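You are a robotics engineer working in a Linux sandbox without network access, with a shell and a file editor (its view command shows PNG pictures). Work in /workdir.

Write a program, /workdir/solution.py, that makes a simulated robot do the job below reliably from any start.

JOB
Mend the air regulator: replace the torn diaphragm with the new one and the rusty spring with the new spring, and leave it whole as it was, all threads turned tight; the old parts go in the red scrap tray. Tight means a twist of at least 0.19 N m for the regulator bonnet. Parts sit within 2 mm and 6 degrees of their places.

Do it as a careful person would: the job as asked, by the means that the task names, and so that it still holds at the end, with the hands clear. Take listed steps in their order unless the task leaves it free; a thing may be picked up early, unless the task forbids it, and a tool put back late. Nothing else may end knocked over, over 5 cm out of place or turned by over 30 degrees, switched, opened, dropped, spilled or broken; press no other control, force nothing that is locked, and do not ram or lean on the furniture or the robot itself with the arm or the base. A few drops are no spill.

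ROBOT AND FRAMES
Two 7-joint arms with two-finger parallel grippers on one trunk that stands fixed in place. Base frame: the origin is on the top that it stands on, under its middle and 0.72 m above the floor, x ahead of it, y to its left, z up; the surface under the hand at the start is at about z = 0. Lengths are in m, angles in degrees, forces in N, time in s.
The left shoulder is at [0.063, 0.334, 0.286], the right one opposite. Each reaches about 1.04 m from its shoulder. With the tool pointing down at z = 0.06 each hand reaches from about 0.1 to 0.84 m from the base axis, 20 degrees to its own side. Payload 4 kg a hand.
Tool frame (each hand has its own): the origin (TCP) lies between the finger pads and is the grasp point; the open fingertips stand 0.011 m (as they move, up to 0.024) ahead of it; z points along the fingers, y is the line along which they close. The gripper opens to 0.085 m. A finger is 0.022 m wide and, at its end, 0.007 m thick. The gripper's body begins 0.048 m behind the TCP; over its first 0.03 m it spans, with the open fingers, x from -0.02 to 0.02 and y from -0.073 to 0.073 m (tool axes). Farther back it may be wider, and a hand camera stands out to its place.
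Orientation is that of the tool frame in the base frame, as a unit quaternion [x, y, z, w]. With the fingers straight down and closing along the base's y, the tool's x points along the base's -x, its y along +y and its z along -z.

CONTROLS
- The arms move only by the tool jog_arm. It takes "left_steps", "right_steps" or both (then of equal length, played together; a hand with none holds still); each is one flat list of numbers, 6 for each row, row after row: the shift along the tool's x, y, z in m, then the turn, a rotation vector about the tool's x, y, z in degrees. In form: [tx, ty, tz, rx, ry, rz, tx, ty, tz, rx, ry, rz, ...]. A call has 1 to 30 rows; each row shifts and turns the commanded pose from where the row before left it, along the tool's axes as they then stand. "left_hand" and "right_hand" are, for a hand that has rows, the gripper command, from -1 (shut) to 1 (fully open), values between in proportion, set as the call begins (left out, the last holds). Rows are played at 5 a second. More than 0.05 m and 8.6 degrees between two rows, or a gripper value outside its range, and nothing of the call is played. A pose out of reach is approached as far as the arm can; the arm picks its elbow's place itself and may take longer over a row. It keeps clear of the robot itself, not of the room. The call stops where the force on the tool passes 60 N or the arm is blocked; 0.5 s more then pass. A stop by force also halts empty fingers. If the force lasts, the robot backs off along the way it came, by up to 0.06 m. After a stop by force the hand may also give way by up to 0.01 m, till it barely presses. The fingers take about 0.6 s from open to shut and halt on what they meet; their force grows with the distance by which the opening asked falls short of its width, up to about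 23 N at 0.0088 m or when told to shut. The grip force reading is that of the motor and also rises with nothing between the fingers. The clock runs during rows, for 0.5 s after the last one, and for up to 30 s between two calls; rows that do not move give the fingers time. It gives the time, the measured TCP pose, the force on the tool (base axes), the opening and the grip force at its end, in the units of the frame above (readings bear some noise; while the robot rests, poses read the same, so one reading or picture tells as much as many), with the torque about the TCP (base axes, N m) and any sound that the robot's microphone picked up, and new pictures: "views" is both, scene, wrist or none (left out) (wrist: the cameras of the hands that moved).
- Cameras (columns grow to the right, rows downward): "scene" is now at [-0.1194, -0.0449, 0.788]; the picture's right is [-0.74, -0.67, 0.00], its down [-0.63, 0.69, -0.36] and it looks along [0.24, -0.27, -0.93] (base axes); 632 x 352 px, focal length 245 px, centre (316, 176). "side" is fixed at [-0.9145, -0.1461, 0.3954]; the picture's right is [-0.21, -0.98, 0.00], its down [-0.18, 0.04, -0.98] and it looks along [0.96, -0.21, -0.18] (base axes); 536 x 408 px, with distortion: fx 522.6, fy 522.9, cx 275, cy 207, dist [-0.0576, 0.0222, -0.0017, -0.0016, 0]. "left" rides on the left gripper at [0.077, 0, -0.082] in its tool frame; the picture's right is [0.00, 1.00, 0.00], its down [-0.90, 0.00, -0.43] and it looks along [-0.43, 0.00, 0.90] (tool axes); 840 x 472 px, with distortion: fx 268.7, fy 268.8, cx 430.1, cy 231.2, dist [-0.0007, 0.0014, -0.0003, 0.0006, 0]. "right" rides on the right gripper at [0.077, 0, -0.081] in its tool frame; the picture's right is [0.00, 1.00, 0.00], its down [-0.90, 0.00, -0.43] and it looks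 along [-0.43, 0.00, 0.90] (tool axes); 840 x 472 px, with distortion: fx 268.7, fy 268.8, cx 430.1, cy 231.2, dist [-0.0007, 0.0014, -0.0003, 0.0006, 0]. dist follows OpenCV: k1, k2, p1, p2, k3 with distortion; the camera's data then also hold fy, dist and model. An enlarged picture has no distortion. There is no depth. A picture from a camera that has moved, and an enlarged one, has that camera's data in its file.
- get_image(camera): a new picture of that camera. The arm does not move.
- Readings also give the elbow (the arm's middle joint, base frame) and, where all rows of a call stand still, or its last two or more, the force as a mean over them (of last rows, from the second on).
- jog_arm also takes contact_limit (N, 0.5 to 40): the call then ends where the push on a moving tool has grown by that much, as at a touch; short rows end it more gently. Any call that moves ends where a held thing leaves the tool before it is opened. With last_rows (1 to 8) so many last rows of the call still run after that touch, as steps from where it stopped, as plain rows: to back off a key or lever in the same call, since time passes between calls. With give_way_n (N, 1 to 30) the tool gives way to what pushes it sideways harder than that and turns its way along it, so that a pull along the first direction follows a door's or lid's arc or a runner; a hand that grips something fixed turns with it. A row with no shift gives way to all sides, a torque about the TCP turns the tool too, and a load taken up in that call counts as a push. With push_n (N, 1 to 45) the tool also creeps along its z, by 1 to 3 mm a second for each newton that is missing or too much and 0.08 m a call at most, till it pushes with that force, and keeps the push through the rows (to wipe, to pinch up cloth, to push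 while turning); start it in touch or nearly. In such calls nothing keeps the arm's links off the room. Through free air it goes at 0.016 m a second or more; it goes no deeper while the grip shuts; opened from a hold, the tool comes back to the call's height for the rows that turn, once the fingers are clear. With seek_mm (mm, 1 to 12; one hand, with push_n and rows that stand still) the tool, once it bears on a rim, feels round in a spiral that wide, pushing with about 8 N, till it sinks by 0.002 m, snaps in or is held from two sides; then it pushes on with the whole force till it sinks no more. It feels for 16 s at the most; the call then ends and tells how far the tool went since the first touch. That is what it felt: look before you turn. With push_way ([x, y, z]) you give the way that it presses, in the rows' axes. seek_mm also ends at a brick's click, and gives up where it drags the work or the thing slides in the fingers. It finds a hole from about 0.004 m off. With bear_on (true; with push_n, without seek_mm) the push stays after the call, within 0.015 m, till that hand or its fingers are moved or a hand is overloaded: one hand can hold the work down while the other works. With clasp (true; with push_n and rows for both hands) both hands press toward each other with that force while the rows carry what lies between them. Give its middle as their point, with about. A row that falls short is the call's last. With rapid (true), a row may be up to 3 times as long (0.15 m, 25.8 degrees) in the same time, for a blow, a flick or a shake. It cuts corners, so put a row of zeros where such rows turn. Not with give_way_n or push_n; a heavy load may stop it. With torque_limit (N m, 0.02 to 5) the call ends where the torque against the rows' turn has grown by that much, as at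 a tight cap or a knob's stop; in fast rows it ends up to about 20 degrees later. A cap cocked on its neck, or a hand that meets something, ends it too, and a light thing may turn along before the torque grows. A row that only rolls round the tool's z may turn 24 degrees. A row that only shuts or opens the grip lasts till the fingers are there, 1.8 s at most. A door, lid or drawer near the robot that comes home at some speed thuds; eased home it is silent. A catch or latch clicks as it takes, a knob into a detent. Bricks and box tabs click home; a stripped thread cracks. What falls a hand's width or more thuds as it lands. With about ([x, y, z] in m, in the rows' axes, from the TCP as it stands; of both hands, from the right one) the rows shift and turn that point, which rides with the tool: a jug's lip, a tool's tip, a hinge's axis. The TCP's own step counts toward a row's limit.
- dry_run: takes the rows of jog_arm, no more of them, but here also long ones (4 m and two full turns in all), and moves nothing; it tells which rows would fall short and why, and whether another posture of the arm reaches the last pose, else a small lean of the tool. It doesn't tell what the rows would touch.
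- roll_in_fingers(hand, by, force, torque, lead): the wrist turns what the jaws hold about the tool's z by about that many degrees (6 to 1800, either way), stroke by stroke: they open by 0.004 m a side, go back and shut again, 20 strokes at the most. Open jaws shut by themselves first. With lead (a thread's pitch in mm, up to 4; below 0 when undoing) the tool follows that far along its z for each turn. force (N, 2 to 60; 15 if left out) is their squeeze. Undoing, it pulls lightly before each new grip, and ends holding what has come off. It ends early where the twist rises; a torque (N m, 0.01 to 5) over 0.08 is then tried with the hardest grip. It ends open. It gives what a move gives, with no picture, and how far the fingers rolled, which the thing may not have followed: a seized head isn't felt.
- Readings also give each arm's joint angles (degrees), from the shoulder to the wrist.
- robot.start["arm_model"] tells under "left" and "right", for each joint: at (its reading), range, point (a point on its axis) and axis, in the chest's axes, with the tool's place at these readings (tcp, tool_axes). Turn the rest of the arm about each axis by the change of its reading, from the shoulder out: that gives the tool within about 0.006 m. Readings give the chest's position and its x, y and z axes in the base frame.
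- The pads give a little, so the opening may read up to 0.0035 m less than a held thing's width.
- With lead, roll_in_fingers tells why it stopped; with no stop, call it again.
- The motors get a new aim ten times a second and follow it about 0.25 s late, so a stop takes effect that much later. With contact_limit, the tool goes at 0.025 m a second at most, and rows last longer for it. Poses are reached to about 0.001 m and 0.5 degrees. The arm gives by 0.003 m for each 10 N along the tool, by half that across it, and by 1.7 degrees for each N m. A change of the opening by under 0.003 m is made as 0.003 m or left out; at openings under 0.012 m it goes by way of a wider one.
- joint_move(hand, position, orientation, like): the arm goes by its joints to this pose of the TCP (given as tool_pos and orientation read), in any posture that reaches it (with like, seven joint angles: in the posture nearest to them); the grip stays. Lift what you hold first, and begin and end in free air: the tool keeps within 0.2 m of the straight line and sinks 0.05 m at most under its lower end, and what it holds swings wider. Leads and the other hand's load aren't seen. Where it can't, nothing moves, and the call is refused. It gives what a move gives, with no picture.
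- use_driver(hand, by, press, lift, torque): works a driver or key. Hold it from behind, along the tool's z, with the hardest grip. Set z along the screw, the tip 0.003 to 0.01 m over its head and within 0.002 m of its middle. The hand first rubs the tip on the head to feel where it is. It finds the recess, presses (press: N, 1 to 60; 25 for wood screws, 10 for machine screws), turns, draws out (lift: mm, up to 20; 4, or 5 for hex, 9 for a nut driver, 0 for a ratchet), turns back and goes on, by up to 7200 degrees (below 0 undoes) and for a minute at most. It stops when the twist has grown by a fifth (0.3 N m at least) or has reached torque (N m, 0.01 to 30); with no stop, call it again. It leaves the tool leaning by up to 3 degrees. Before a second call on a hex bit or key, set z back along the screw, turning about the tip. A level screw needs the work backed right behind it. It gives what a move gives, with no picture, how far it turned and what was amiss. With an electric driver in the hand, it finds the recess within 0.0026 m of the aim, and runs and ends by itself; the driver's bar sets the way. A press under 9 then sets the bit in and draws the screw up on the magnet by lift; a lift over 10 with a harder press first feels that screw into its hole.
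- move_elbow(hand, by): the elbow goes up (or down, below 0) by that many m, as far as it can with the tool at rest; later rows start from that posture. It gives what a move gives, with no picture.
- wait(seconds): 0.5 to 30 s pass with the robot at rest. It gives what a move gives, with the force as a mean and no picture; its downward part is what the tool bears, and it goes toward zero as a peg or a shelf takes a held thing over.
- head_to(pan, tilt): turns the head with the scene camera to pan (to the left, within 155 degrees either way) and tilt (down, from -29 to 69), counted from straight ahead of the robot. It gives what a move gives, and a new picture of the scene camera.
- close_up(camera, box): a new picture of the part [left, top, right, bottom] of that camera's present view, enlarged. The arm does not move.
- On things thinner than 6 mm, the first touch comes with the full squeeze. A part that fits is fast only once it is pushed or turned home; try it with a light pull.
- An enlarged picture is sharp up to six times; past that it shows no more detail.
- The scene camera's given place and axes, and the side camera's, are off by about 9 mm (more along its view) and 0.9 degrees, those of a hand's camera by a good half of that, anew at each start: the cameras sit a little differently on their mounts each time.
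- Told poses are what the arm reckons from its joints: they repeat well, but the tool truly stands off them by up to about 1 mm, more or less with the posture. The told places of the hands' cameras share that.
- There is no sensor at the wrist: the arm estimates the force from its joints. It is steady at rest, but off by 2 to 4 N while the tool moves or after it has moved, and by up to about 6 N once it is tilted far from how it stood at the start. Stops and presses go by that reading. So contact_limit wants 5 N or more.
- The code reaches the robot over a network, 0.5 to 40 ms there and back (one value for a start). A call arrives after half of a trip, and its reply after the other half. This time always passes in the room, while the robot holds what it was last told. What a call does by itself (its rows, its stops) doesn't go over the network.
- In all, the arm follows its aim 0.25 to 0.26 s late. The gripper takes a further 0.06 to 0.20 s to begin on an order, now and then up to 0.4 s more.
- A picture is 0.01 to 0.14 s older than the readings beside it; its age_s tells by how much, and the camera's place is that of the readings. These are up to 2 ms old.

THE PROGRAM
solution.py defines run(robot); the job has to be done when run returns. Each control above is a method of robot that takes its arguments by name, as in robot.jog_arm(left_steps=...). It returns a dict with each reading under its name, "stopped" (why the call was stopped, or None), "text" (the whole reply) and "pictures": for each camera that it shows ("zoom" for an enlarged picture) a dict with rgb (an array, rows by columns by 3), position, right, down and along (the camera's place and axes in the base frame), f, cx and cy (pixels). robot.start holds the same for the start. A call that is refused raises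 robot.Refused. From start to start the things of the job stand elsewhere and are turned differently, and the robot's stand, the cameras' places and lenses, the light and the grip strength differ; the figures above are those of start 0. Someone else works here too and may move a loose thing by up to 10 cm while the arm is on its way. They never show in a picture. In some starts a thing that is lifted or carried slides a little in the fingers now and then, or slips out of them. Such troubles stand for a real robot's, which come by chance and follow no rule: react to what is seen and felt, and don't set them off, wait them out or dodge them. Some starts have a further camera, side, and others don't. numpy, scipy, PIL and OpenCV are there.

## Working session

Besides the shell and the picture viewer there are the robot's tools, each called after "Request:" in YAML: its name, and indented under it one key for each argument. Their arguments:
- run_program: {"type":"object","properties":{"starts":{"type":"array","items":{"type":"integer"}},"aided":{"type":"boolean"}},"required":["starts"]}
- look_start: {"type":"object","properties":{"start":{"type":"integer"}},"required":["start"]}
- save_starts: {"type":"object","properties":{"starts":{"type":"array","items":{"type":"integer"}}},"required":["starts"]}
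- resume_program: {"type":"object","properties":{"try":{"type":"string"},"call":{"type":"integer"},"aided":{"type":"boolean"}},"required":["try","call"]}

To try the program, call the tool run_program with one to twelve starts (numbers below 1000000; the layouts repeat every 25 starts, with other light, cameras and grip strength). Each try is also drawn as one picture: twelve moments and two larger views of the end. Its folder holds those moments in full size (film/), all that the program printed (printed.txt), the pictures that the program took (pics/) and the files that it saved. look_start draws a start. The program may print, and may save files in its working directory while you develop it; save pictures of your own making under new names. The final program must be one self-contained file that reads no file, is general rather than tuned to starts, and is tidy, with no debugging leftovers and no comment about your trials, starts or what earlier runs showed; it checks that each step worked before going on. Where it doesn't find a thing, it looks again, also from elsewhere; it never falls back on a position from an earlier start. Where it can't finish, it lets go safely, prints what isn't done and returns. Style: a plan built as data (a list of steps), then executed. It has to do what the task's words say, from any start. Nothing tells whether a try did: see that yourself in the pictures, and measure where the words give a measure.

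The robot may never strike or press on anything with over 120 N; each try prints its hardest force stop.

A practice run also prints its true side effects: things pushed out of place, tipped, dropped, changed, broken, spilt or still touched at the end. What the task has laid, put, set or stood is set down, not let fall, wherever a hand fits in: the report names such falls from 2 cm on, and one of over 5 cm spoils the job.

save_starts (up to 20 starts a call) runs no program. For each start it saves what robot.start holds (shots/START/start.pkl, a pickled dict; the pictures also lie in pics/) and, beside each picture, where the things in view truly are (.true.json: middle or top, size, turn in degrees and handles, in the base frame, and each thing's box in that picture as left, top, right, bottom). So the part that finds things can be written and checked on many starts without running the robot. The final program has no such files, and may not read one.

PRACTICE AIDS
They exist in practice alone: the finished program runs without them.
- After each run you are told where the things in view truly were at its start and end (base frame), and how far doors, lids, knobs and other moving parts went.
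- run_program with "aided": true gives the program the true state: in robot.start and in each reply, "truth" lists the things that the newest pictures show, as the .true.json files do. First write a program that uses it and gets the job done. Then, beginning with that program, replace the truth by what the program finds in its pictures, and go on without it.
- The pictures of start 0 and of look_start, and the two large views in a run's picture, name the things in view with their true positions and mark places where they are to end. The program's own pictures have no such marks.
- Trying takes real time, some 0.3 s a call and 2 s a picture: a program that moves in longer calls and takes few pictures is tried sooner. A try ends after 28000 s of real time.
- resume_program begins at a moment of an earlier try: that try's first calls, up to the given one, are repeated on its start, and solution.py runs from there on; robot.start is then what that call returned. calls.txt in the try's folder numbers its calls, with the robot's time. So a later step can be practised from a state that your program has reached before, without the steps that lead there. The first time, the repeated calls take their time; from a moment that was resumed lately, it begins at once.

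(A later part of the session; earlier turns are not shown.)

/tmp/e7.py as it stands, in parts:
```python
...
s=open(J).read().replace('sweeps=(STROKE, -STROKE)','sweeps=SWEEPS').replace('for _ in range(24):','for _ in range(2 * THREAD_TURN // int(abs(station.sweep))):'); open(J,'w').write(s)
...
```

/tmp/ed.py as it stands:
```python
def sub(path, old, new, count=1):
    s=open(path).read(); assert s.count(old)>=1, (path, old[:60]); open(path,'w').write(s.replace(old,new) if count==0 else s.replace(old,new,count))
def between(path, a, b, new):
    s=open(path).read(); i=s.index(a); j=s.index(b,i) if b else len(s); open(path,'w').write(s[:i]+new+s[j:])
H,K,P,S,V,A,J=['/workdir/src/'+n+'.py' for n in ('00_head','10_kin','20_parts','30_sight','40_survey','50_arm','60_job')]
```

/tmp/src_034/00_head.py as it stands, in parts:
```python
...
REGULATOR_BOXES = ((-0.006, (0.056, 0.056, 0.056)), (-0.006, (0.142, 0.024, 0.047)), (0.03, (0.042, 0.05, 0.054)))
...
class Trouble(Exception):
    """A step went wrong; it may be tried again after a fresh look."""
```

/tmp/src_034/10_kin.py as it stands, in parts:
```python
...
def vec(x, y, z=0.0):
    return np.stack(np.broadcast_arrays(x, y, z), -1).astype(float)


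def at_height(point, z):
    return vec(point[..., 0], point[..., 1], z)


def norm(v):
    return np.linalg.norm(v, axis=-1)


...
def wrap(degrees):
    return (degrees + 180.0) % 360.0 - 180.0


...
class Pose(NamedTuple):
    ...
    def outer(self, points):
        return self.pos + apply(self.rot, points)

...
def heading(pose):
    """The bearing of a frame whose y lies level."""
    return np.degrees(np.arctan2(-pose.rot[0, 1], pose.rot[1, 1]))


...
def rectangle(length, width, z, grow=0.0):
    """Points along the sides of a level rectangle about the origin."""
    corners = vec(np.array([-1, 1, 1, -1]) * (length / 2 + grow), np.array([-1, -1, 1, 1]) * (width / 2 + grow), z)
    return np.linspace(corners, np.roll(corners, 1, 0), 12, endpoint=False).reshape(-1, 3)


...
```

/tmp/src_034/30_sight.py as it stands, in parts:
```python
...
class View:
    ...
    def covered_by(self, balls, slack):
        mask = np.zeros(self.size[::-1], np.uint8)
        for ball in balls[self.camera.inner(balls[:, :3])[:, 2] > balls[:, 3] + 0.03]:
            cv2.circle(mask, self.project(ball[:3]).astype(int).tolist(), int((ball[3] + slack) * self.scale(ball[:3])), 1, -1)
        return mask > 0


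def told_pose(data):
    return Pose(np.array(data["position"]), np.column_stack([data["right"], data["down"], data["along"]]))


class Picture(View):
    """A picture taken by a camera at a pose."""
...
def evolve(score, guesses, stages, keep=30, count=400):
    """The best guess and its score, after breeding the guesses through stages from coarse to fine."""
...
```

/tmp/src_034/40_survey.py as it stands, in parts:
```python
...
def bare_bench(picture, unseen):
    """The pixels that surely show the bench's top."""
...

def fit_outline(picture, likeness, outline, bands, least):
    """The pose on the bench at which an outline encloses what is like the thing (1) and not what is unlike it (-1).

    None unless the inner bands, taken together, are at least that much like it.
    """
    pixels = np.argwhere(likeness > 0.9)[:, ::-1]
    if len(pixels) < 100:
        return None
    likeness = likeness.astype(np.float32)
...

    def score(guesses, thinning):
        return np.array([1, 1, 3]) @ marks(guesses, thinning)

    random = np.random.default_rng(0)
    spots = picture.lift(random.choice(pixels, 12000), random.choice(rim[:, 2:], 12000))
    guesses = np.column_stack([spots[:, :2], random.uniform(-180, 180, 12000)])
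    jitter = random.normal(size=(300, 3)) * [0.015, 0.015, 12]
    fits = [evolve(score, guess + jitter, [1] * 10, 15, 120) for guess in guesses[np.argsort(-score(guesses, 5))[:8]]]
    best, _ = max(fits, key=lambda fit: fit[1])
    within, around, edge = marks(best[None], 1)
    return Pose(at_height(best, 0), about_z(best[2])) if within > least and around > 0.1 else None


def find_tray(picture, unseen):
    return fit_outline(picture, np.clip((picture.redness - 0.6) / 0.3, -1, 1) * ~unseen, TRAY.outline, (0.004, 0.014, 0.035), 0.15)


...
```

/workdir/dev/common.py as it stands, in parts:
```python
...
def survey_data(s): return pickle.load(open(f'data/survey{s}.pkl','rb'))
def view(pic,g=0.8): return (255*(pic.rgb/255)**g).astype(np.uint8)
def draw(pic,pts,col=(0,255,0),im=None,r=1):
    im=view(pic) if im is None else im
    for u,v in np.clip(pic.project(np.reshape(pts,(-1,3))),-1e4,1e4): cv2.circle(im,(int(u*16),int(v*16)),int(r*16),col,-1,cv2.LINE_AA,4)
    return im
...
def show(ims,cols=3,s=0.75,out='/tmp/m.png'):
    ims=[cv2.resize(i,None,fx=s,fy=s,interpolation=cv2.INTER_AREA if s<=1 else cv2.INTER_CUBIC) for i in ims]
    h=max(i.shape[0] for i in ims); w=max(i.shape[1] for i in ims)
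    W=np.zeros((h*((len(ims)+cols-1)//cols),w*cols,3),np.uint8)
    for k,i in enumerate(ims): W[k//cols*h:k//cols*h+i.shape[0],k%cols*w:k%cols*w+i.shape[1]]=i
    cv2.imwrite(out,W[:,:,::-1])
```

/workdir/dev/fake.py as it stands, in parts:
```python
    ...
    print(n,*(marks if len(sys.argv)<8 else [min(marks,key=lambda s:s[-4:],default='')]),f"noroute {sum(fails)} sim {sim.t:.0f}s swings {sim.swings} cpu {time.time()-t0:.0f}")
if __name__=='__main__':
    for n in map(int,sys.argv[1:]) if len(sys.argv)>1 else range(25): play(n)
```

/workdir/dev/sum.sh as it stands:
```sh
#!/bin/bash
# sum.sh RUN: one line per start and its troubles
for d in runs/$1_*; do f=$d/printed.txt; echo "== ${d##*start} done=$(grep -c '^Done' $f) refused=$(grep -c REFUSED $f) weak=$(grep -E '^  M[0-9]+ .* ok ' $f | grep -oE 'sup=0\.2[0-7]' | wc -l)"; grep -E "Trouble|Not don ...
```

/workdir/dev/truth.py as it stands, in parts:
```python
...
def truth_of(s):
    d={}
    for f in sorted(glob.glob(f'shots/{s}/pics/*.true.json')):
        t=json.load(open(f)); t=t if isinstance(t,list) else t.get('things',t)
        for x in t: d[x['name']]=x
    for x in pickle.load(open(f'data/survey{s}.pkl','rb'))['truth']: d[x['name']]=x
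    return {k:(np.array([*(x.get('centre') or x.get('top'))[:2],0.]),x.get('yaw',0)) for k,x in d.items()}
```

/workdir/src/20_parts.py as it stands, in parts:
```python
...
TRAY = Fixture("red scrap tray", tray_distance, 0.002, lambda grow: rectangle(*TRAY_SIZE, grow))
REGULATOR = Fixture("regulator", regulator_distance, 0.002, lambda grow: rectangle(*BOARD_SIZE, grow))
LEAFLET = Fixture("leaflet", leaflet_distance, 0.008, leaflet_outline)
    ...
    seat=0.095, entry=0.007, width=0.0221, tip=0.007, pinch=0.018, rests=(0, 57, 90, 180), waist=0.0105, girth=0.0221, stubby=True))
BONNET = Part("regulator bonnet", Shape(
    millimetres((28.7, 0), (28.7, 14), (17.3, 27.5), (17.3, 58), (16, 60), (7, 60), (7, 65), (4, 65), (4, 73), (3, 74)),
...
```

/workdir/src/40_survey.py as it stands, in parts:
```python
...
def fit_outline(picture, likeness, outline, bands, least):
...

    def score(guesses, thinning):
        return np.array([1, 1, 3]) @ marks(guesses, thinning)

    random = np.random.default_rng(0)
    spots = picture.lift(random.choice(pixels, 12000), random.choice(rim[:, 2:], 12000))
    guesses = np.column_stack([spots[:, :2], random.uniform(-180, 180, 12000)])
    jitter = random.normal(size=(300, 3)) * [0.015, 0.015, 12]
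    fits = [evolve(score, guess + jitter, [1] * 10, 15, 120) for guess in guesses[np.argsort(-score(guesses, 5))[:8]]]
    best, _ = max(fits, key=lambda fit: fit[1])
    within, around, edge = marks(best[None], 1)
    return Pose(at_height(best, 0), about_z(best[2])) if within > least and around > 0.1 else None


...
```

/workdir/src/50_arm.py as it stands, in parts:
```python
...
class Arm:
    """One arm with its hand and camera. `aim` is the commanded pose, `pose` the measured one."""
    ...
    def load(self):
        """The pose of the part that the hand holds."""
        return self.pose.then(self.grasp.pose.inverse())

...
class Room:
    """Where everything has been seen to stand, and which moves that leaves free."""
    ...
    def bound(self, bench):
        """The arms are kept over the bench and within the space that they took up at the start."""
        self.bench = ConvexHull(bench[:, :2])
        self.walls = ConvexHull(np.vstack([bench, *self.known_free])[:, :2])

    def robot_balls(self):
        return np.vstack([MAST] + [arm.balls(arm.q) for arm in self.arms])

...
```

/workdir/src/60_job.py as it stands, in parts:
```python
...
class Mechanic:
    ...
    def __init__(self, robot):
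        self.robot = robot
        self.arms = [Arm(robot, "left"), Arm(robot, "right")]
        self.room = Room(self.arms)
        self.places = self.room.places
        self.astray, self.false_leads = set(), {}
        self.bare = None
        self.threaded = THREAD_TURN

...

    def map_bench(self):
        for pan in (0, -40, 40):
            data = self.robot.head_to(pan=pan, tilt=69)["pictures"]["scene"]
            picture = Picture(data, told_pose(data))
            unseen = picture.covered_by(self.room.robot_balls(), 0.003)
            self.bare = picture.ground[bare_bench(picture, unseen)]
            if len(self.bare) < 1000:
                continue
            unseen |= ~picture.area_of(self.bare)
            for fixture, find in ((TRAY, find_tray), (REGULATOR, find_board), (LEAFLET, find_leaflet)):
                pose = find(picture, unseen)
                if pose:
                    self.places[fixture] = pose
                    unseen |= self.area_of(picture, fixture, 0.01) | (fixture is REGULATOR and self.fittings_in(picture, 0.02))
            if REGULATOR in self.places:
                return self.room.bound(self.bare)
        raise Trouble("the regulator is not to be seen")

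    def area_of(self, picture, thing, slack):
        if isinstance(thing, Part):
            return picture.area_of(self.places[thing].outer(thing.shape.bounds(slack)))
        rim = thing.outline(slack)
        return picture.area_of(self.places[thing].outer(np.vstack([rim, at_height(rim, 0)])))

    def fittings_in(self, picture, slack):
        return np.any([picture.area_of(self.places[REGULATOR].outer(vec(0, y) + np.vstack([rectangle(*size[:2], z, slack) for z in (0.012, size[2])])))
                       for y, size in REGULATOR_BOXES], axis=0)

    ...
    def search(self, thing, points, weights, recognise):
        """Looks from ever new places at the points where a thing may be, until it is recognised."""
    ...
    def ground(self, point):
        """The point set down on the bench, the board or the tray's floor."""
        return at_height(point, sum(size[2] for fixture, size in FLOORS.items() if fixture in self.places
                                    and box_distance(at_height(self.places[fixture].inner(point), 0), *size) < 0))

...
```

View /tmp/m.png

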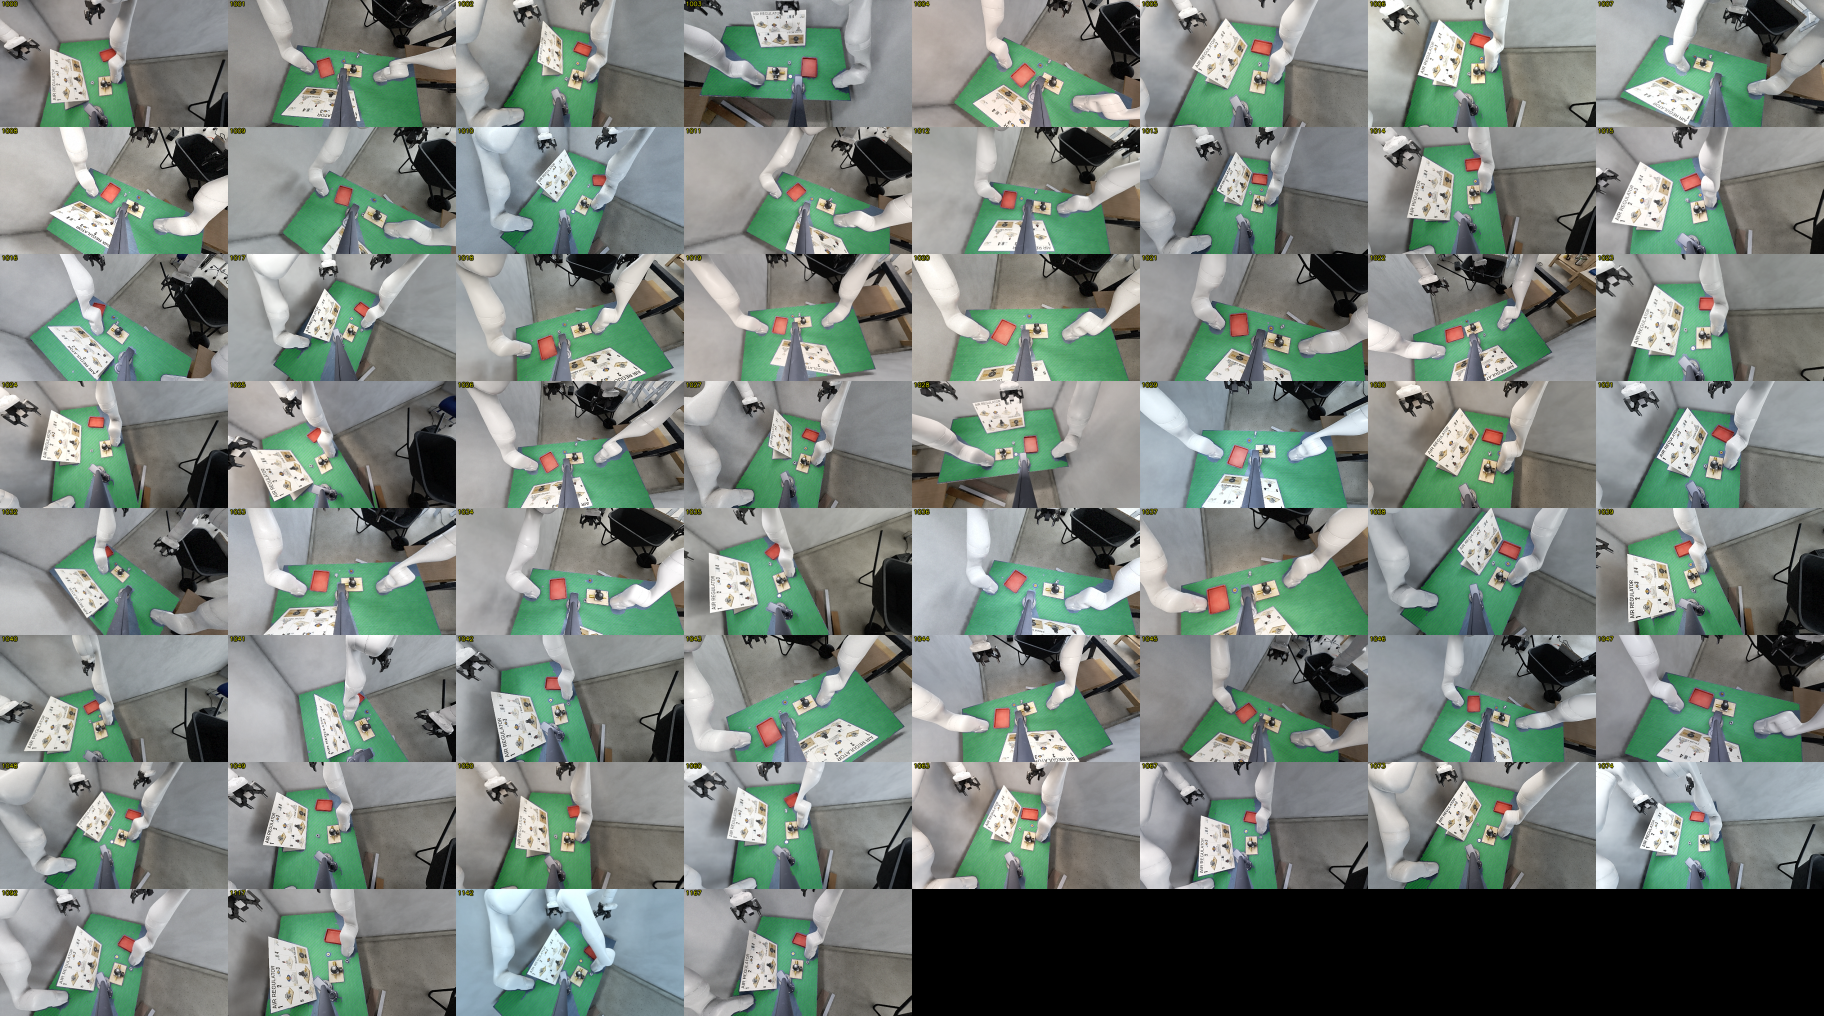

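```bash
cd /workdir && cat > /tmp/t5.py <<'E'
exec(open('/workdir/dev/common.py').read())
class Fake:
    def __init__(s,n): s.start=pickle.load(open(f'shots/{n}/start.pkl','rb'))
ims=[]
for n in map(int,sys.argv[1:]):
    r=Fake(n); room=Room([Arm(r,h) for h in ('left','right')]); d=r.start['pictures']['scene']; pic=Picture(d,told_pose(d)); T=truth_of(n%25)
    un=pic.covered_by(room.robot_balls(),.003); b=bare_bench(pic,un); un|=~pic.area_of(pic.ground[b]); im=view(pic).copy()
    for f,fix,c in ((find_tray,TRAY,(255,255,0)),(find_board,REGULATOR,(0,255,0)),(find_leaflet,LEAFLET,(255,0,255))):
        p=f(pic,un)
        if p: un|=pic.area_of(p.outer(np.vstack([fix.outline(.01),at_height(fix.outline(.01),0)]))); draw(pic,p.outer(fix.outline(0)),c,im)
    ims+=[im,np.dstack([(pic.foreign*255).astype(np.uint8)]*2+[un.astype(np.uint8)*160])]
show(ims,2,1.2)
E
python /tmp/t5.py 1016 1004
```

```text
(no output)
```

View /tmp/m.png

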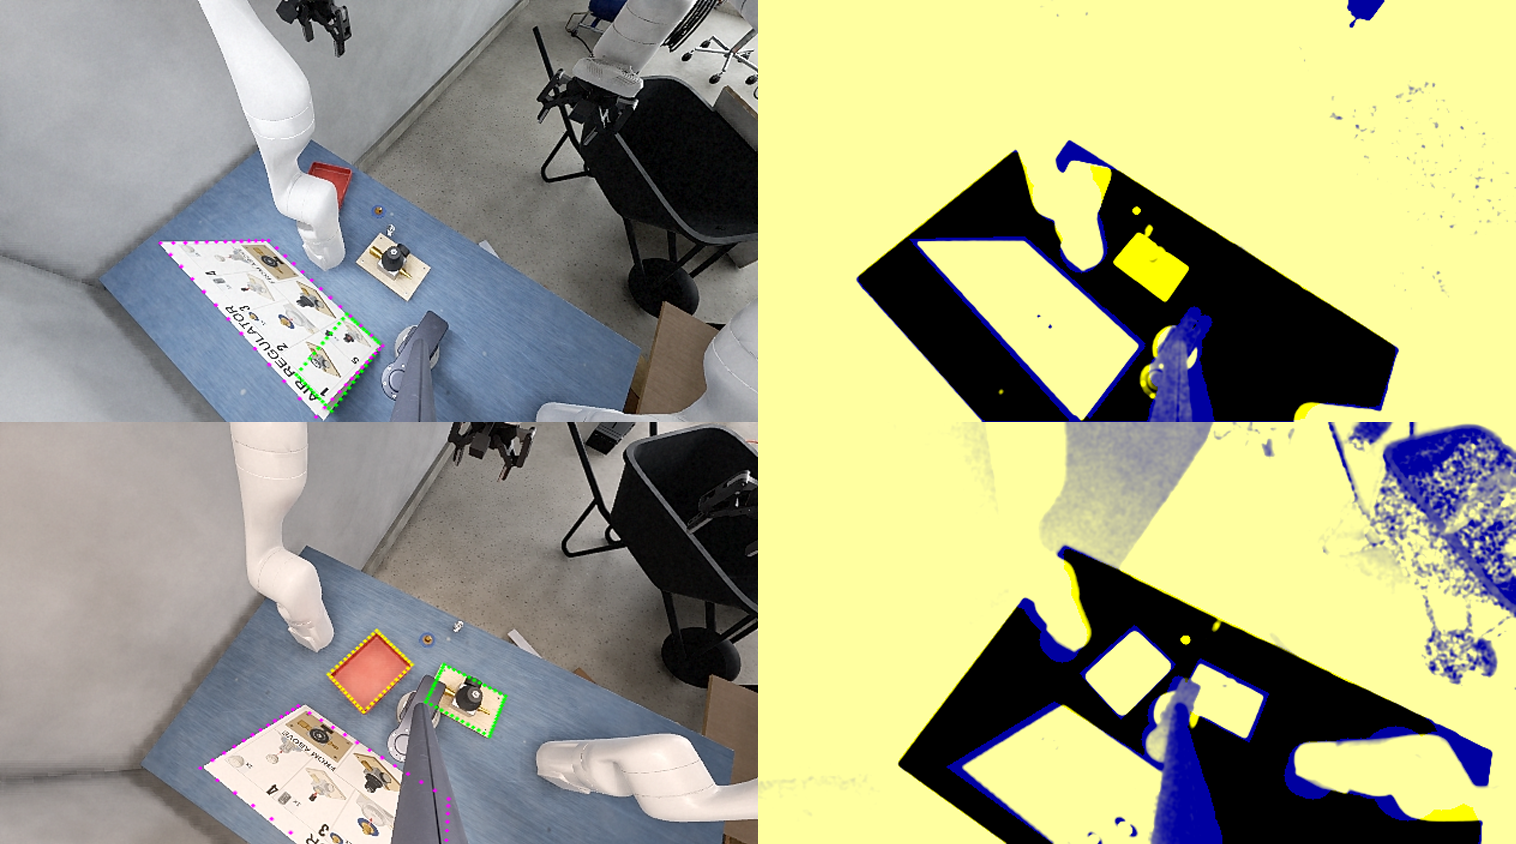

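```bash
cd /workdir && cat > dev/t_map.py <<'E'
exec(open('/workdir/dev/common.py').read())
from multiprocessing import Pool
import textwrap
class Fake:
    def __init__(s,n): s.start=pickle.load(open(f'shots/{n}/start.pkl','rb'))
LT={}
for f in glob.glob('runs/0[23]*/printed.txt'):
    m=re.search(r'END regulator leaflet (\[.*?\]) z\S+ \S+ yaw(\S+)',open(f).read())
    if m: LT[int(f.split('start')[1].split('/')[0])%25]=(np.array(eval(m[1])),float(m[2]))
src=open('src/40_survey.py').read(); body=src[src.index("def fit_outline"):src.index("def find_tray")]
NMS=body.replace("    fits = [evolve","    ranked = guesses[np.argsort(-score(guesses, 5))[:400]]\n    alike = cdist(ranked * [1, 1, 0.001], ranked * [1, 1, 0.001]) < 0.03\n    fits = [evolve").replace("guesses[np.argsort(-score(guesses, 5))[:8]]]","ranked[~np.tril(alike, -1).any(1)][:10]]")
F=dict(t=(find_tray,TRAY),b=(find_board,REGULATOR),l=(find_leaflet,LEAFLET))
VARS={'old tbl':(body,'tbl'),'nms tbl':(NMS,'tbl'),'nms tlb':(NMS,'tlb')}
def one(a):
    n,kind=a; r=Fake(n); room=Room([Arm(r,h) for h in ('left','right')]); d=r.start['pictures']['scene'] if kind=='s' else survey_data(n)['head']; pic=Picture(d,told_pose(d)); T=truth_of(n%25)
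    un0=pic.covered_by(room.robot_balls(),.003); b=bare_bench(pic,un0); un0|=~pic.area_of(pic.ground[b]); out={}
    for name,(code,order) in VARS.items():
        exec(code,globals()); un=un0.copy(); res={}
        for k in order:
            f,fix=F[k]; p=f(pic,un); pos,yaw=T['scrap'] if k=='t' else T['regulator bonnet'] if k=='b' else LT[n%25]
            res[k]=(norm((p.pos-pos)[:2])*1000,abs(wrap(2*(heading(p)-yaw)))/2) if p else (-1,-1)
            if p: un|=pic.area_of(p.outer(np.vstack([fix.outline(.01),at_height(fix.outline(.01),0)])))
            if p and k=='b': un|=np.any([pic.area_of(p.outer(vec(0,y)+np.vstack([rectangle(*s[:2],z,.02) for z in (.012,s[2])]))) for y,s in REGULATOR_BOXES],0)
        out[name]=res
    return a,out
if __name__=='__main__':
    N=[(int(x),'s') for x in os.listdir('shots')]+[(n,'h') for n in range(25)]
    with Pool(2) as P: R=P.map(one,sorted(N),1)
    pickle.dump(R,open('/tmp/map.pkl','wb'))
    for v in VARS:
        print(v)
        for k in 'tbl':
            e=np.array([o[v][k] for _,o in R]); g=e[e[:,0]>=0]
            print('  ',k,'none',[f'{a[0]}{a[1]}' for a,o in R if o[v][k][0]<0] if k!='t' else (e[:,0]<0).sum(),np.percentile(g,[50,90],axis=0).round(0).ravel(),'bad',[(f'{a[0]}{a[1]}',*np.round(o[v][k]).astype(int).tolist()) for a,o in R if o[v][k][0]>(60 if k=='l' else 40) or o[v][k][1]>10])
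E
time OMP_NUM_THREADS=1 OPENBLAS_NUM_THREADS=1 python dev/t_map.py
```

```text
old tbl
   t none 8 [13.  1. 24.  4.] bad [('7h', 13, 87), ('7s', 10, 89), ('16h', 23, 87), ('17h', 38, 77), ('23h', 17, 90), ('1050s', 36, 89), ('1073s', 24, 89), ('1092s', 28, 81)]
   b none [] [12.  0. 24.  1.] bad [('17s', 331, 5), ('1016s', 264, 88)]
   l none ['19s', '1009s', '1020s', '1034s', '1037s'] [23.  1. 34.  2.] bad []
nms tbl
   t none 9 [13.  1. 24.  3.] bad [('7h', 13, 87), ('16s', 22, 86), ('17h', 38, 77), ('23h', 17, 90), ('1050s', 36, 89), ('1073s', 24, 89), ('1092s', 28, 81)]
   b none [] [12.  1. 22.  1.] bad []
   l none ['19s', '1009s', '1020s', '1034s', '1037s'] [22.  1. 34.  2.] bad []
nms tlb
   t none 9 [13.  1. 24.  3.] bad [('7h', 13, 87), ('16s', 22, 86), ('17h', 38, 77), ('23h', 17, 90), ('1050s', 36, 89), ('1073s', 24, 89), ('1092s', 28, 81)]
   b none [] [12.  1. 22.  1.] bad []
   l none ['1009s', '1020s', '1034s', '1036s', '1037s'] [23.  1. 34.  2.] bad [('1021s', 156, 58)]
real	2m10.017s
user	4m10.540s
sys	0m4.942s
```

```bash
cd /workdir && python - <<'E'
exec(open('/tmp/ed.py').read())
sub(V,'''    fits = [evolve(score, guess + jitter, [1] * 10, 15, 120) for guess in guesses[np.argsort(-score(guesses, 5))[:8]]]
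''','''    ranked = guesses[np.argsort(-score(guesses, 5))[:400]]
    alike = cdist(ranked * [1, 1, 0.001], ranked * [1, 1, 0.001]) < 0.03
    fits = [evolve(score, guess + jitter, [1] * 10, 15, 120) for guess in ranked[~np.tril(alike, -1).any(1)][:10]]
''')
between(J,"    def map_bench(self):","    def area_of(self",'''    def map_bench(self):
        """Turns the head until it has seen the regulator and the leaflet, round which the arms have to steer."""
        for pan in (0, -40, 40, -90, 90):
            data = self.robot.head_to(pan=pan, tilt=69)["pictures"]["scene"]
            self.survey(Picture(data, told_pose(data)))
            if REGULATOR in self.places and LEAFLET in self.places:
                break
        if REGULATOR not in self.places:
            raise Trouble("the regulator is not to be seen")
        self.room.bound(self.bare)

    def survey(self, picture):
        unseen = picture.covered_by(self.room.robot_balls(), 0.003)
        self.bare = np.vstack([self.bare, picture.ground[bare_bench(picture, unseen)]])
        if len(self.bare):
            unseen |= ~picture.area_of(self.bare)
            for fixture, find in ((TRAY, find_tray), (REGULATOR, find_board), (LEAFLET, find_leaflet)):
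                pose = self.places.get(fixture) or find(picture, unseen)
                if pose:
                    self.places[fixture] = pose
                    unseen |= self.area_of(picture, fixture, 0.01) | (fixture is REGULATOR and self.fittings_in(picture, 0.02))

''')
sub(J,"        self.bare = None\n","        self.bare = np.zeros((0, 3))\n")
E
sed -n '/def map_bench/,/def fittings_in/p' src/60_job.py; ./build.sh dev/logger.py
```

```text
    def map_bench(self):
        """Turns the head until it has seen the regulator and the leaflet, round which the arms have to steer."""
        for pan in (0, -40, 40, -90, 90):
            data = self.robot.head_to(pan=pan, tilt=69)["pictures"]["scene"]
            self.survey(Picture(data, told_pose(data)))
            if REGULATOR in self.places and LEAFLET in self.places:
                break
        if REGULATOR not in self.places:
            raise Trouble("the regulator is not to be seen")
        self.room.bound(self.bare)

    def survey(self, picture):
        unseen = picture.covered_by(self.room.robot_balls(), 0.003)
        self.bare = np.vstack([self.bare, picture.ground[bare_bench(picture, unseen)]])
        if len(self.bare):
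            unseen |= ~picture.area_of(self.bare)
            for fixture, find in ((TRAY, find_tray), (REGULATOR, find_board), (LEAFLET, find_leaflet)):
                pose = self.places.get(fixture) or find(picture, unseen)
                if pose:
                    self.places[fixture] = pose
                    unseen |= self.area_of(picture, fixture, 0.01) | (fixture is REGULATOR and self.fittings_in(picture, 0.02))

    def area_of(self, picture, thing, slack):
        if isinstance(thing, Part):
            return picture.area_of(self.places[thing].outer(thing.shape.bounds(slack)))
        rim = thing.outline(slack)
        return picture.area_of(self.places[thing].outer(np.vstack([rim, at_height(rim, 0)])))

    def fittings_in(self, picture, slack):
1763 lines
```

Request:
run_program:
  starts: [51,52,54,56,57,58,59,61,62,63,66,92]
  aided: true

```text
start 51: the program ran to its end; ended at 669 s after 370 calls; force stops 0; side effects: none; picture: runs/040_start51/film.png
truly, at the start (base frame, m): new diaphragm middle [0.172, 0.01, 0.009], turned 39.0 degrees; new spring middle [0.239, -0.121, 0.017], turned 103.0 degrees; regulator bonnet middle [0.08, -0.085, 0.094], turned 90.0 degrees; scrap top [0.08, 0.174, 0.004], turned 116.0 degrees
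truly, at the end (base frame, m): new diaphragm middle [0.08, -0.085, 0.072], turned 69.0 degrees; new spring middle [0.08, -0.084, 0.084], turned 102.0 degrees; regulator bonnet middle [0.08, -0.085, 0.094], turned 75.0 degrees; torn diaphragm middle [0.115, 0.193, 0.013], turned 10.0 degrees; rusty spring middle [0.068, 0.149, 0.021], turned 150.0 degrees; scrap top [0.08, 0.174, 0.004], turned 116.0 degrees
w116.0 tiltNone @669
END red scrap tray [0.08, 0.174, 0.015] z[0.0, 0.03] yaw116.0 tilt0 @657
END regulator leaflet [-0.201, 0.095, 0.133] z[0.0, 0.265] yaw93.0 tilt0 @657
END torn diaphragm [0.115, 0.193, 0.013] z[0.004, 0.022] yaw10.0 tilt0 @669
END rusty spring [0.068, 0.149, 0.021] z[0.004, 0.038] yaw150.0 tilt0 @669
END spring button [0.079, -0.084, 0.103] z[0.095, 0.111] yaw80.0 tilt0 @485

start 52: the program ran to its end; ended at 451 s after 262 calls; force stops 0; side effects: none; picture: runs/040_start52/film.png
truly, at the start (base frame, m): new diaphragm middle [0.223, -0.311, 0.009], turned 133.0 degrees; new spring middle [0.129, -0.13, 0.017], turned 3.0 degrees; regulator bonnet middle [0.095, -0.209, 0.094], turned -45.0 degrees; scrap top [0.343, -0.444, 0.004], turned -54.0 degrees; regulator leaflet middle [0.425, -0.129, 0.133], turned -26.0 degrees; red scrap tray middle [0.343, -0.444, 0.015], turned -54.0 degrees
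truly, at the end (base frame, m): new diaphragm middle [0.095, -0.208, 0.072], turned -176.0 degrees; new spring middle [0.095, -0.208, 0.084], turned -85.0 degrees; spring button middle [0.107, -0.136, 0.008], turned 157.0 degrees; regulator bonnet middle [-0.105, -0.149, 0.037], turned 118.0 degrees; torn diaphragm middle [0.349, -0.417, 0.013], turned 75.0 degrees; rusty spring middle [0.356, -0.462, 0.021], turned 35.0 degrees; scrap top [0.343, -0.444, 0.004], turned -54.0 degrees; regulator leaflet middle [0.425, -0.129, 0.133], turned -26.0 degrees
0 tiltNone @452
END regulator leaflet [0.425, -0.129, 0.133] z[0.0, 0.265] yaw-26.0 tilt0 @452
END red scrap tray [0.343, -0.444, 0.015] z[0.0, 0.03] yaw-54.0 tilt0 @408
END spring button [0.107, -0.136, 0.008] z[0.0, 0.016] yaw157.0 tilt180 @452
END torn diaphragm [0.349, -0.417, 0.013] z[0.004, 0.022] yaw75.0 tilt0 @452
END rusty spring [0.356, -0.462, 0.021] z[0.004, 0.038] yaw35.0 tilt0 @452

start 54: the program ran to its end; ended at 614 s after 358 calls; force stops 0; side effects: none; picture: runs/040_start54/film.png
truly, at the start (base frame, m): new diaphragm middle [0.186, 0.06, 0.009], turned -6.0 degrees; new spring middle [0.253, 0.007, 0.017], turned -16.0 degrees; regulator bonnet middle [0.08, -0.085, 0.094], turned 90.0 degrees; scrap top [0.034, 0.148, 0.004], turned 74.0 degrees
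truly, at the end (base frame, m): new diaphragm middle [0.08, -0.085, 0.072], turned 4.0 degrees; new spring middle [0.08, -0.085, 0.084], turned -17.0 degrees; regulator bonnet middle [0.08, -0.085, 0.094], turned -51.0 degrees; torn diaphragm middle [-0.004, 0.158, 0.013], turned -47.0 degrees; rusty spring middle [0.047, 0.122, 0.021], turned 50.0 degrees; scrap top [0.034, 0.148, 0.004], turned 74.0 degrees
74.0 tiltNone @614
END red scrap tray [0.034, 0.148, 0.015] z[0.0, 0.03] yaw74.0 tilt0 @605
END regulator leaflet [-0.223, 0.047, 0.133] z[0.0, 0.265] yaw86.0 tilt0 @605
END torn diaphragm [-0.004, 0.158, 0.013] z[0.004, 0.022] yaw-47.0 tilt0 @614
END rusty spring [0.047, 0.122, 0.021] z[0.004, 0.038] yaw50.0 tilt0 @614
END spring button [0.08, -0.085, 0.103] z[0.095, 0.111] yaw-151.0 tilt0 @456

start 56: the program ran to its end; ended at 581 s after 346 calls; force stops 0; side effects: none; picture: runs/040_start56/film.png
truly, at the start (base frame, m): new diaphragm middle [0.164, -0.334, 0.009], turned 120.0 degrees; new spring middle [0.133, -0.155, 0.017], turned 180.0 degrees; regulator bonnet middle [0.095, -0.209, 0.094], turned -45.0 degrees; scrap top [0.302, -0.457, 0.004], turned -67.0 degrees; regulator leaflet middle [0.341, -0.124, 0.133], turned -52.0 degrees; red scrap tray middle [0.302, -0.457, 0.015], turned -67.0 degrees
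truly, at the end (base frame, m): new diaphragm middle [0.095, -0.208, 0.072], turned 111.0 degrees; new spring middle [0.095, -0.208, 0.084], turned 164.0 degrees; regulator bonnet middle [0.095, -0.209, 0.094], turned 142.0 degrees; torn diaphragm middle [0.293, -0.48, 0.013], turned -5.0 degrees; rusty spring middle [0.314, -0.428, 0.021], turned 13.0 degrees; scrap top [0.302, -0.456, 0.004], turned -67.0 degrees; regulator leaflet middle [0.341, -0.124, 0.133], turned -52.0 degrees
0 tiltNone @581
END regulator leaflet [0.341, -0.124, 0.133] z[0.0, 0.265] yaw-52.0 tilt0 @581
END red scrap tray [0.302, -0.456, 0.015] z[0.0, 0.03] yaw-67.0 tilt0 @573
END spring button [0.095, -0.208, 0.103] z[0.095, 0.111] yaw-116.0 tilt0 @442
END torn diaphragm [0.293, -0.48, 0.013] z[0.004, 0.022] yaw-5.0 tilt0 @581
END rusty spring [0.314, -0.428, 0.021] z[0.004, 0.038] yaw13.0 tilt0 @581

start 57: the program ran to its end; ended at 566 s after 345 calls; force stops 0; side effects: none; picture: runs/040_start57/film.png
truly, at the start (base frame, m): new diaphragm middle [0.197, 0.279, 0.009], turned 17.0 degrees; new spring middle [0.24, 0.125, 0.017], turned -35.0 degrees; regulator bonnet middle [0.13, 0.165, 0.094], turned 90.0 degrees; scrap top [0.209, 0.469, 0.004], turned 75.0 degrees; red scrap tray middle [0.209, 0.469, 0.015], turned 75.0 degrees
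truly, at the end (base frame, m): new diaphragm middle [0.13, 0.165, 0.072], turned -3.0 degrees; new spring middle [0.13, 0.165, 0.084], turned -24.0 degrees; regulator bonnet middle [0.13, 0.165, 0.094], turned -172.0 degrees; rusty spring middle [0.224, 0.443, 0.021], turned 0.0 degrees; scrap top [0.209, 0.469, 0.004], turned 75.0 degrees; red scrap tray middle [0.209, 0.469, 0.015], turned 75.0 degrees
ne yaw75.0 tiltNone @566
END red scrap tray [0.209, 0.469, 0.015] z[0.0, 0.03] yaw75.0 tilt0 @566
END regulator leaflet [-0.211, 0.289, 0.133] z[0.0, 0.265] yaw84.0 tilt0 @562
END torn diaphragm [0.195, 0.492, 0.013] z[0.004, 0.022] yaw70.0 tilt0 @566
END rusty spring [0.224, 0.443, 0.021] z[0.004, 0.038] yaw0.0 tilt0 @566
END spring button [0.13, 0.165, 0.103] z[0.095, 0.111] yaw80.0 tilt0 @400

start 58: the program ran to its end; ended at 587 s after 351 calls; force stops 0; side effects: none; picture: runs/040_start58/film.png
truly, at the start (base frame, m): new diaphragm middle [0.209, -0.089, 0.009], turned -56.0 degrees; new spring middle [0.166, 0.041, 0.017], turned -59.0 degrees; regulator bonnet middle [0.08, -0.085, 0.094], turned 90.0 degrees; scrap top [0.123, 0.174, 0.004], turned 83.0 degrees
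truly, at the end (base frame, m): new diaphragm middle [0.08, -0.085, 0.072], turned -26.0 degrees; new spring middle [0.08, -0.085, 0.084], turned -49.0 degrees; regulator bonnet middle [0.08, -0.085, 0.094], turned -26.0 degrees; torn diaphragm middle [0.107, 0.194, 0.013], turned -70.0 degrees; rusty spring middle [0.121, 0.153, 0.021], turned 40.0 degrees; scrap top [0.123, 0.174, 0.004], turned 83.0 degrees
aw83.0 tiltNone @587
END red scrap tray [0.123, 0.174, 0.015] z[0.0, 0.03] yaw83.0 tilt0 @581
END regulator leaflet [-0.176, 0.185, 0.133] z[0.0, 0.265] yaw91.0 tilt0 @581
END torn diaphragm [0.107, 0.194, 0.013] z[0.004, 0.022] yaw-70.0 tilt0 @587
END rusty spring [0.121, 0.153, 0.021] z[0.004, 0.038] yaw40.0 tilt0 @587
END spring button [0.08, -0.085, 0.103] z[0.095, 0.111] yaw130.0 tilt0 @432

start 59: the program ran to its end; ended at 688 s after 408 calls; force stops 0; side effects: none; picture: runs/040_start59/film.png
truly, at the start (base frame, m): new diaphragm middle [0.225, -0.124, 0.009], turned 138.0 degrees; new spring middle [0.047, -0.088, 0.017], turned -168.0 degrees; regulator bonnet middle [0.08, -0.185, 0.094], turned 90.0 degrees; scrap top [0.113, 0.14, 0.004], turned 104.0 degrees
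truly, at the end (base frame, m): new diaphragm middle [0.08, -0.185, 0.072], turned -169.0 degrees; regulator bonnet middle [0.08, -0.185, 0.094], turned -125.0 degrees; torn diaphragm middle [0.094, 0.136, 0.013], turned 60.0 degrees; rusty spring middle [0.157, 0.131, 0.021], turned -14.0 degrees; scrap top [0.113, 0.14, 0.004], turned 104.0 degrees; red scrap tray middle [0.113, 0.14, 0.015], turned 104.0 degrees
104.0 tiltNone @688
END regulator leaflet [-0.257, -0.164, 0.133] z[0.0, 0.265] yaw80.0 tilt0 @679
END red scrap tray [0.113, 0.14, 0.015] z[0.0, 0.03] yaw104.0 tilt0 @688
END spring button [0.081, -0.185, 0.103] z[0.095, 0.111] yaw70.0 tilt0 @688
END torn diaphragm [0.094, 0.136, 0.013] z[0.004, 0.022] yaw60.0 tilt0 @688
END rusty spring [0.157, 0.131, 0.021] z[0.004, 0.038] yaw-14.0 tilt0 @688

start 61: the program ran to its end; ended at 585 s after 345 calls; force stops 0; side effects: none; picture: runs/040_start61/film.png
truly, at the start (base frame, m): new diaphragm middle [0.153, -0.029, 0.009], turned 175.0 degrees; new spring middle [0.218, -0.206, 0.017], turned -24.0 degrees; regulator bonnet middle [0.13, -0.185, 0.094], turned 90.0 degrees; scrap top [0.155, 0.146, 0.004], turned 67.0 degrees
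truly, at the end (base frame, m): new diaphragm middle [0.13, -0.185, 0.072], turned 174.0 degrees; new spring middle [0.13, -0.185, 0.084], turned -34.0 degrees; regulator bonnet middle [0.13, -0.185, 0.094], turned -55.0 degrees; torn diaphragm middle [0.136, 0.155, 0.013], turned 59.0 degrees; rusty spring middle [0.191, 0.131, 0.021], turned -6.0 degrees; scrap top [0.155, 0.146, 0.004], turned 67.0 degrees
 yaw67.0 tiltNone @585
END regulator leaflet [-0.19, -0.177, 0.133] z[0.0, 0.265] yaw92.0 tilt0 @577
END red scrap tray [0.155, 0.146, 0.015] z[0.0, 0.03] yaw67.0 tilt0 @577
END torn diaphragm [0.136, 0.155, 0.013] z[0.004, 0.022] yaw59.0 tilt0 @585
END spring button [0.13, -0.185, 0.103] z[0.095, 0.111] yaw80.0 tilt0 @413
END rusty spring [0.191, 0.131, 0.021] z[0.004, 0.038] yaw-6.0 tilt0 @585

start 62: the program ran to its end; ended at 624 s after 356 calls; force stops 0; side effects: none; picture: runs/040_start62/film.png
truly, at the start (base frame, m): new diaphragm middle [0.097, 0.08, 0.009], turned -110.0 degrees; new spring middle [0.188, -0.056, 0.017], turned 113.0 degrees; regulator bonnet middle [0.03, -0.135, 0.094], turned 90.0 degrees; scrap top [0.062, 0.202, 0.004], turned 91.0 degrees
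truly, at the end (base frame, m): new diaphragm middle [0.03, -0.135, 0.072], turned -100.0 degrees; new spring middle [0.029, -0.134, 0.084], turned 73.0 degrees; regulator bonnet middle [0.03, -0.135, 0.094], turned -83.0 degrees; torn diaphragm middle [0.021, 0.219, 0.013], turned -20.0 degrees; rusty spring middle [0.061, 0.199, 0.021], turned -10.0 degrees; scrap top [0.062, 0.202, 0.004], turned 91.0 degrees
aw91.0 tiltNone @624
END red scrap tray [0.062, 0.202, 0.015] z[0.0, 0.03] yaw91.0 tilt0 @620
END regulator leaflet [-0.21, 0.04, 0.133] z[0.0, 0.265] yaw99.0 tilt0 @620
END torn diaphragm [0.021, 0.219, 0.013] z[0.004, 0.022] yaw-20.0 tilt0 @624
END rusty spring [0.061, 0.199, 0.021] z[0.004, 0.038] yaw-10.0 tilt0 @624
END spring button [0.029, -0.135, 0.103] z[0.095, 0.111] yaw120.0 tilt0 @470

start 63: the program ran to its end; ended at 758 s after 392 calls; force stops 0; side effects: none; picture: runs/040_start63/film.png
truly, at the start (base frame, m): new diaphragm middle [0.198, -0.334, 0.009], turned 107.0 degrees; new spring middle [0.228, -0.208, 0.017], turned 26.0 degrees; regulator bonnet middle [0.095, -0.209, 0.094], turned -45.0 degrees; scrap top [0.318, -0.389, 0.004], turned -42.0 degrees; regulator leaflet middle [0.377, -0.152, 0.133], turned -46.0 degrees; red scrap tray middle [0.318, -0.389, 0.015], turned -42.0 degrees
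truly, at the end (base frame, m): new diaphragm middle [0.095, -0.209, 0.072], turned 87.0 degrees; new spring middle [0.095, -0.209, 0.084], turned -15.0 degrees; regulator bonnet middle [0.095, -0.209, 0.094], turned 14.0 degrees; torn diaphragm middle [0.291, -0.42, 0.013], turned -105.0 degrees; rusty spring middle [0.315, -0.362, 0.021], turned 70.0 degrees; scrap top [0.318, -0.39, 0.004], turned -42.0 degrees; regulator leaflet middle [0.377, -0.152, 0.133], turned -46.0 degrees
 tiltNone @758
END regulator leaflet [0.377, -0.152, 0.133] z[0.0, 0.265] yaw-46.0 tilt0 @758
END red scrap tray [0.318, -0.39, 0.015] z[0.0, 0.03] yaw-42.0 tilt0 @747
END spring button [0.095, -0.209, 0.103] z[0.095, 0.111] yaw-125.0 tilt0 @607
END torn diaphragm [0.291, -0.42, 0.013] z[0.004, 0.022] yaw-105.0 tilt0 @758
END rusty spring [0.315, -0.362, 0.021] z[0.004, 0.038] yaw70.0 tilt0 @758

start 66: the program ran to its end; ended at 580 s after 341 calls; force stops 0; side effects: none; picture: runs/040_start66/film.png
truly, at the start (base frame, m): new diaphragm middle [0.249, 0.3, 0.009], turned 60.0 degrees; new spring middle [0.213, 0.23, 0.017], turned 134.0 degrees; regulator bonnet middle [0.13, 0.165, 0.094], turned 90.0 degrees; scrap top [0.202, 0.472, 0.004], turned 113.0 degrees; red scrap tray middle [0.202, 0.472, 0.015], turned 113.0 degrees
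truly, at the end (base frame, m): new diaphragm middle [0.13, 0.165, 0.072], turned 40.0 degrees; new spring middle [0.13, 0.165, 0.084], turned 153.0 degrees; spring button middle [0.13, 0.165, 0.103], turned 110.0 degrees; regulator bonnet middle [0.13, 0.165, 0.094], turned -171.0 degrees; torn diaphragm middle [0.215, 0.497, 0.013], turned -122.0 degrees; rusty spring middle [0.195, 0.444, 0.021], turned 53.0 degrees; scrap top [0.202, 0.472, 0.004], turned 113.0 degrees; red scrap tray middle [0.202, 0.472, 0.015], turned 113.0 degrees; regulator leaflet middle [-0.128, 0.286, 0.133], turned 87.0 degrees
113.0 tiltNone @580
END red scrap tray [0.202, 0.472, 0.015] z[0.0, 0.03] yaw113.0 tilt0 @580
END regulator leaflet [-0.128, 0.286, 0.133] z[0.0, 0.265] yaw87.0 tilt0 @580
END torn diaphragm [0.215, 0.497, 0.013] z[0.004, 0.022] yaw-122.0 tilt0 @580
END rusty spring [0.195, 0.444, 0.021] z[0.004, 0.038] yaw53.0 tilt0 @580
END spring button [0.13, 0.165, 0.103] z[0.095, 0.111] yaw110.0 tilt0 @580

start 92: the program ran to its end; ended at 712 s after 381 calls; force stops 0; side effects: none; picture: runs/040_start92/film.png
truly, at the start (base frame, m): new diaphragm middle [0.163, -0.209, 0.009], turned -40.0 degrees; new spring middle [0.003, -0.259, 0.017], turned 97.0 degrees; regulator bonnet middle [0.025, -0.138, 0.094], turned -45.0 degrees; scrap top [0.225, -0.369, 0.004], turned -60.0 degrees; regulator leaflet middle [0.221, 0.061, 0.133], turned -33.0 degrees; red scrap tray middle [0.225, -0.369, 0.015], turned -60.0 degrees
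truly, at the end (base frame, m): new diaphragm middle [0.025, -0.138, 0.072], turned -47.0 degrees; new spring middle [0.024, -0.137, 0.084], turned 38.0 degrees; regulator bonnet middle [0.025, -0.138, 0.094], turned 14.0 degrees; torn diaphragm middle [0.21, -0.38, 0.013], turned -84.0 degrees; rusty spring middle [0.264, -0.349, 0.021], turned -65.0 degrees; scrap top [0.225, -0.369, 0.004], turned -60.0 degrees; regulator leaflet middle [0.221, 0.061, 0.133], turned -33.0 degrees
.0 tiltNone @712
END regulator leaflet [0.221, 0.061, 0.133] z[0.0, 0.265] yaw-33.0 tilt0 @712
END red scrap tray [0.225, -0.369, 0.015] z[0.0, 0.03] yaw-60.0 tilt0 @708
END torn diaphragm [0.21, -0.38, 0.013] z[0.004, 0.022] yaw-84.0 tilt0 @712
END rusty spring [0.264, -0.349, 0.021] z[0.004, 0.038] yaw-65.0 tilt0 @712
END spring button [0.024, -0.138, 0.103] z[0.095, 0.111] yaw-35.0 tilt0 @712
```

```bash
cd /workdir && dev/sum.sh 036; grep -hE '^  M[0-9]+ .* ok ' runs/036_*/printed.txt | grep -E 'sup=0\.2[0-7]' | sed 's/truth=.*//; s/moved=\[[^]]*\] //' | cut -c1-150 | head -30
```

```text
== runs/036_* done= refused= weak=0grep: runs/036_*/printed.txt: No such file or directory
grep: runs/036_*/printed.txt: No such file or directory
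grep: runs/036_*/printed.txt: No such file or directory
grep: runs/036_*/printed.txt: No such file or directory
grep: runs/036_*/printed.txt: No such file or directory
```

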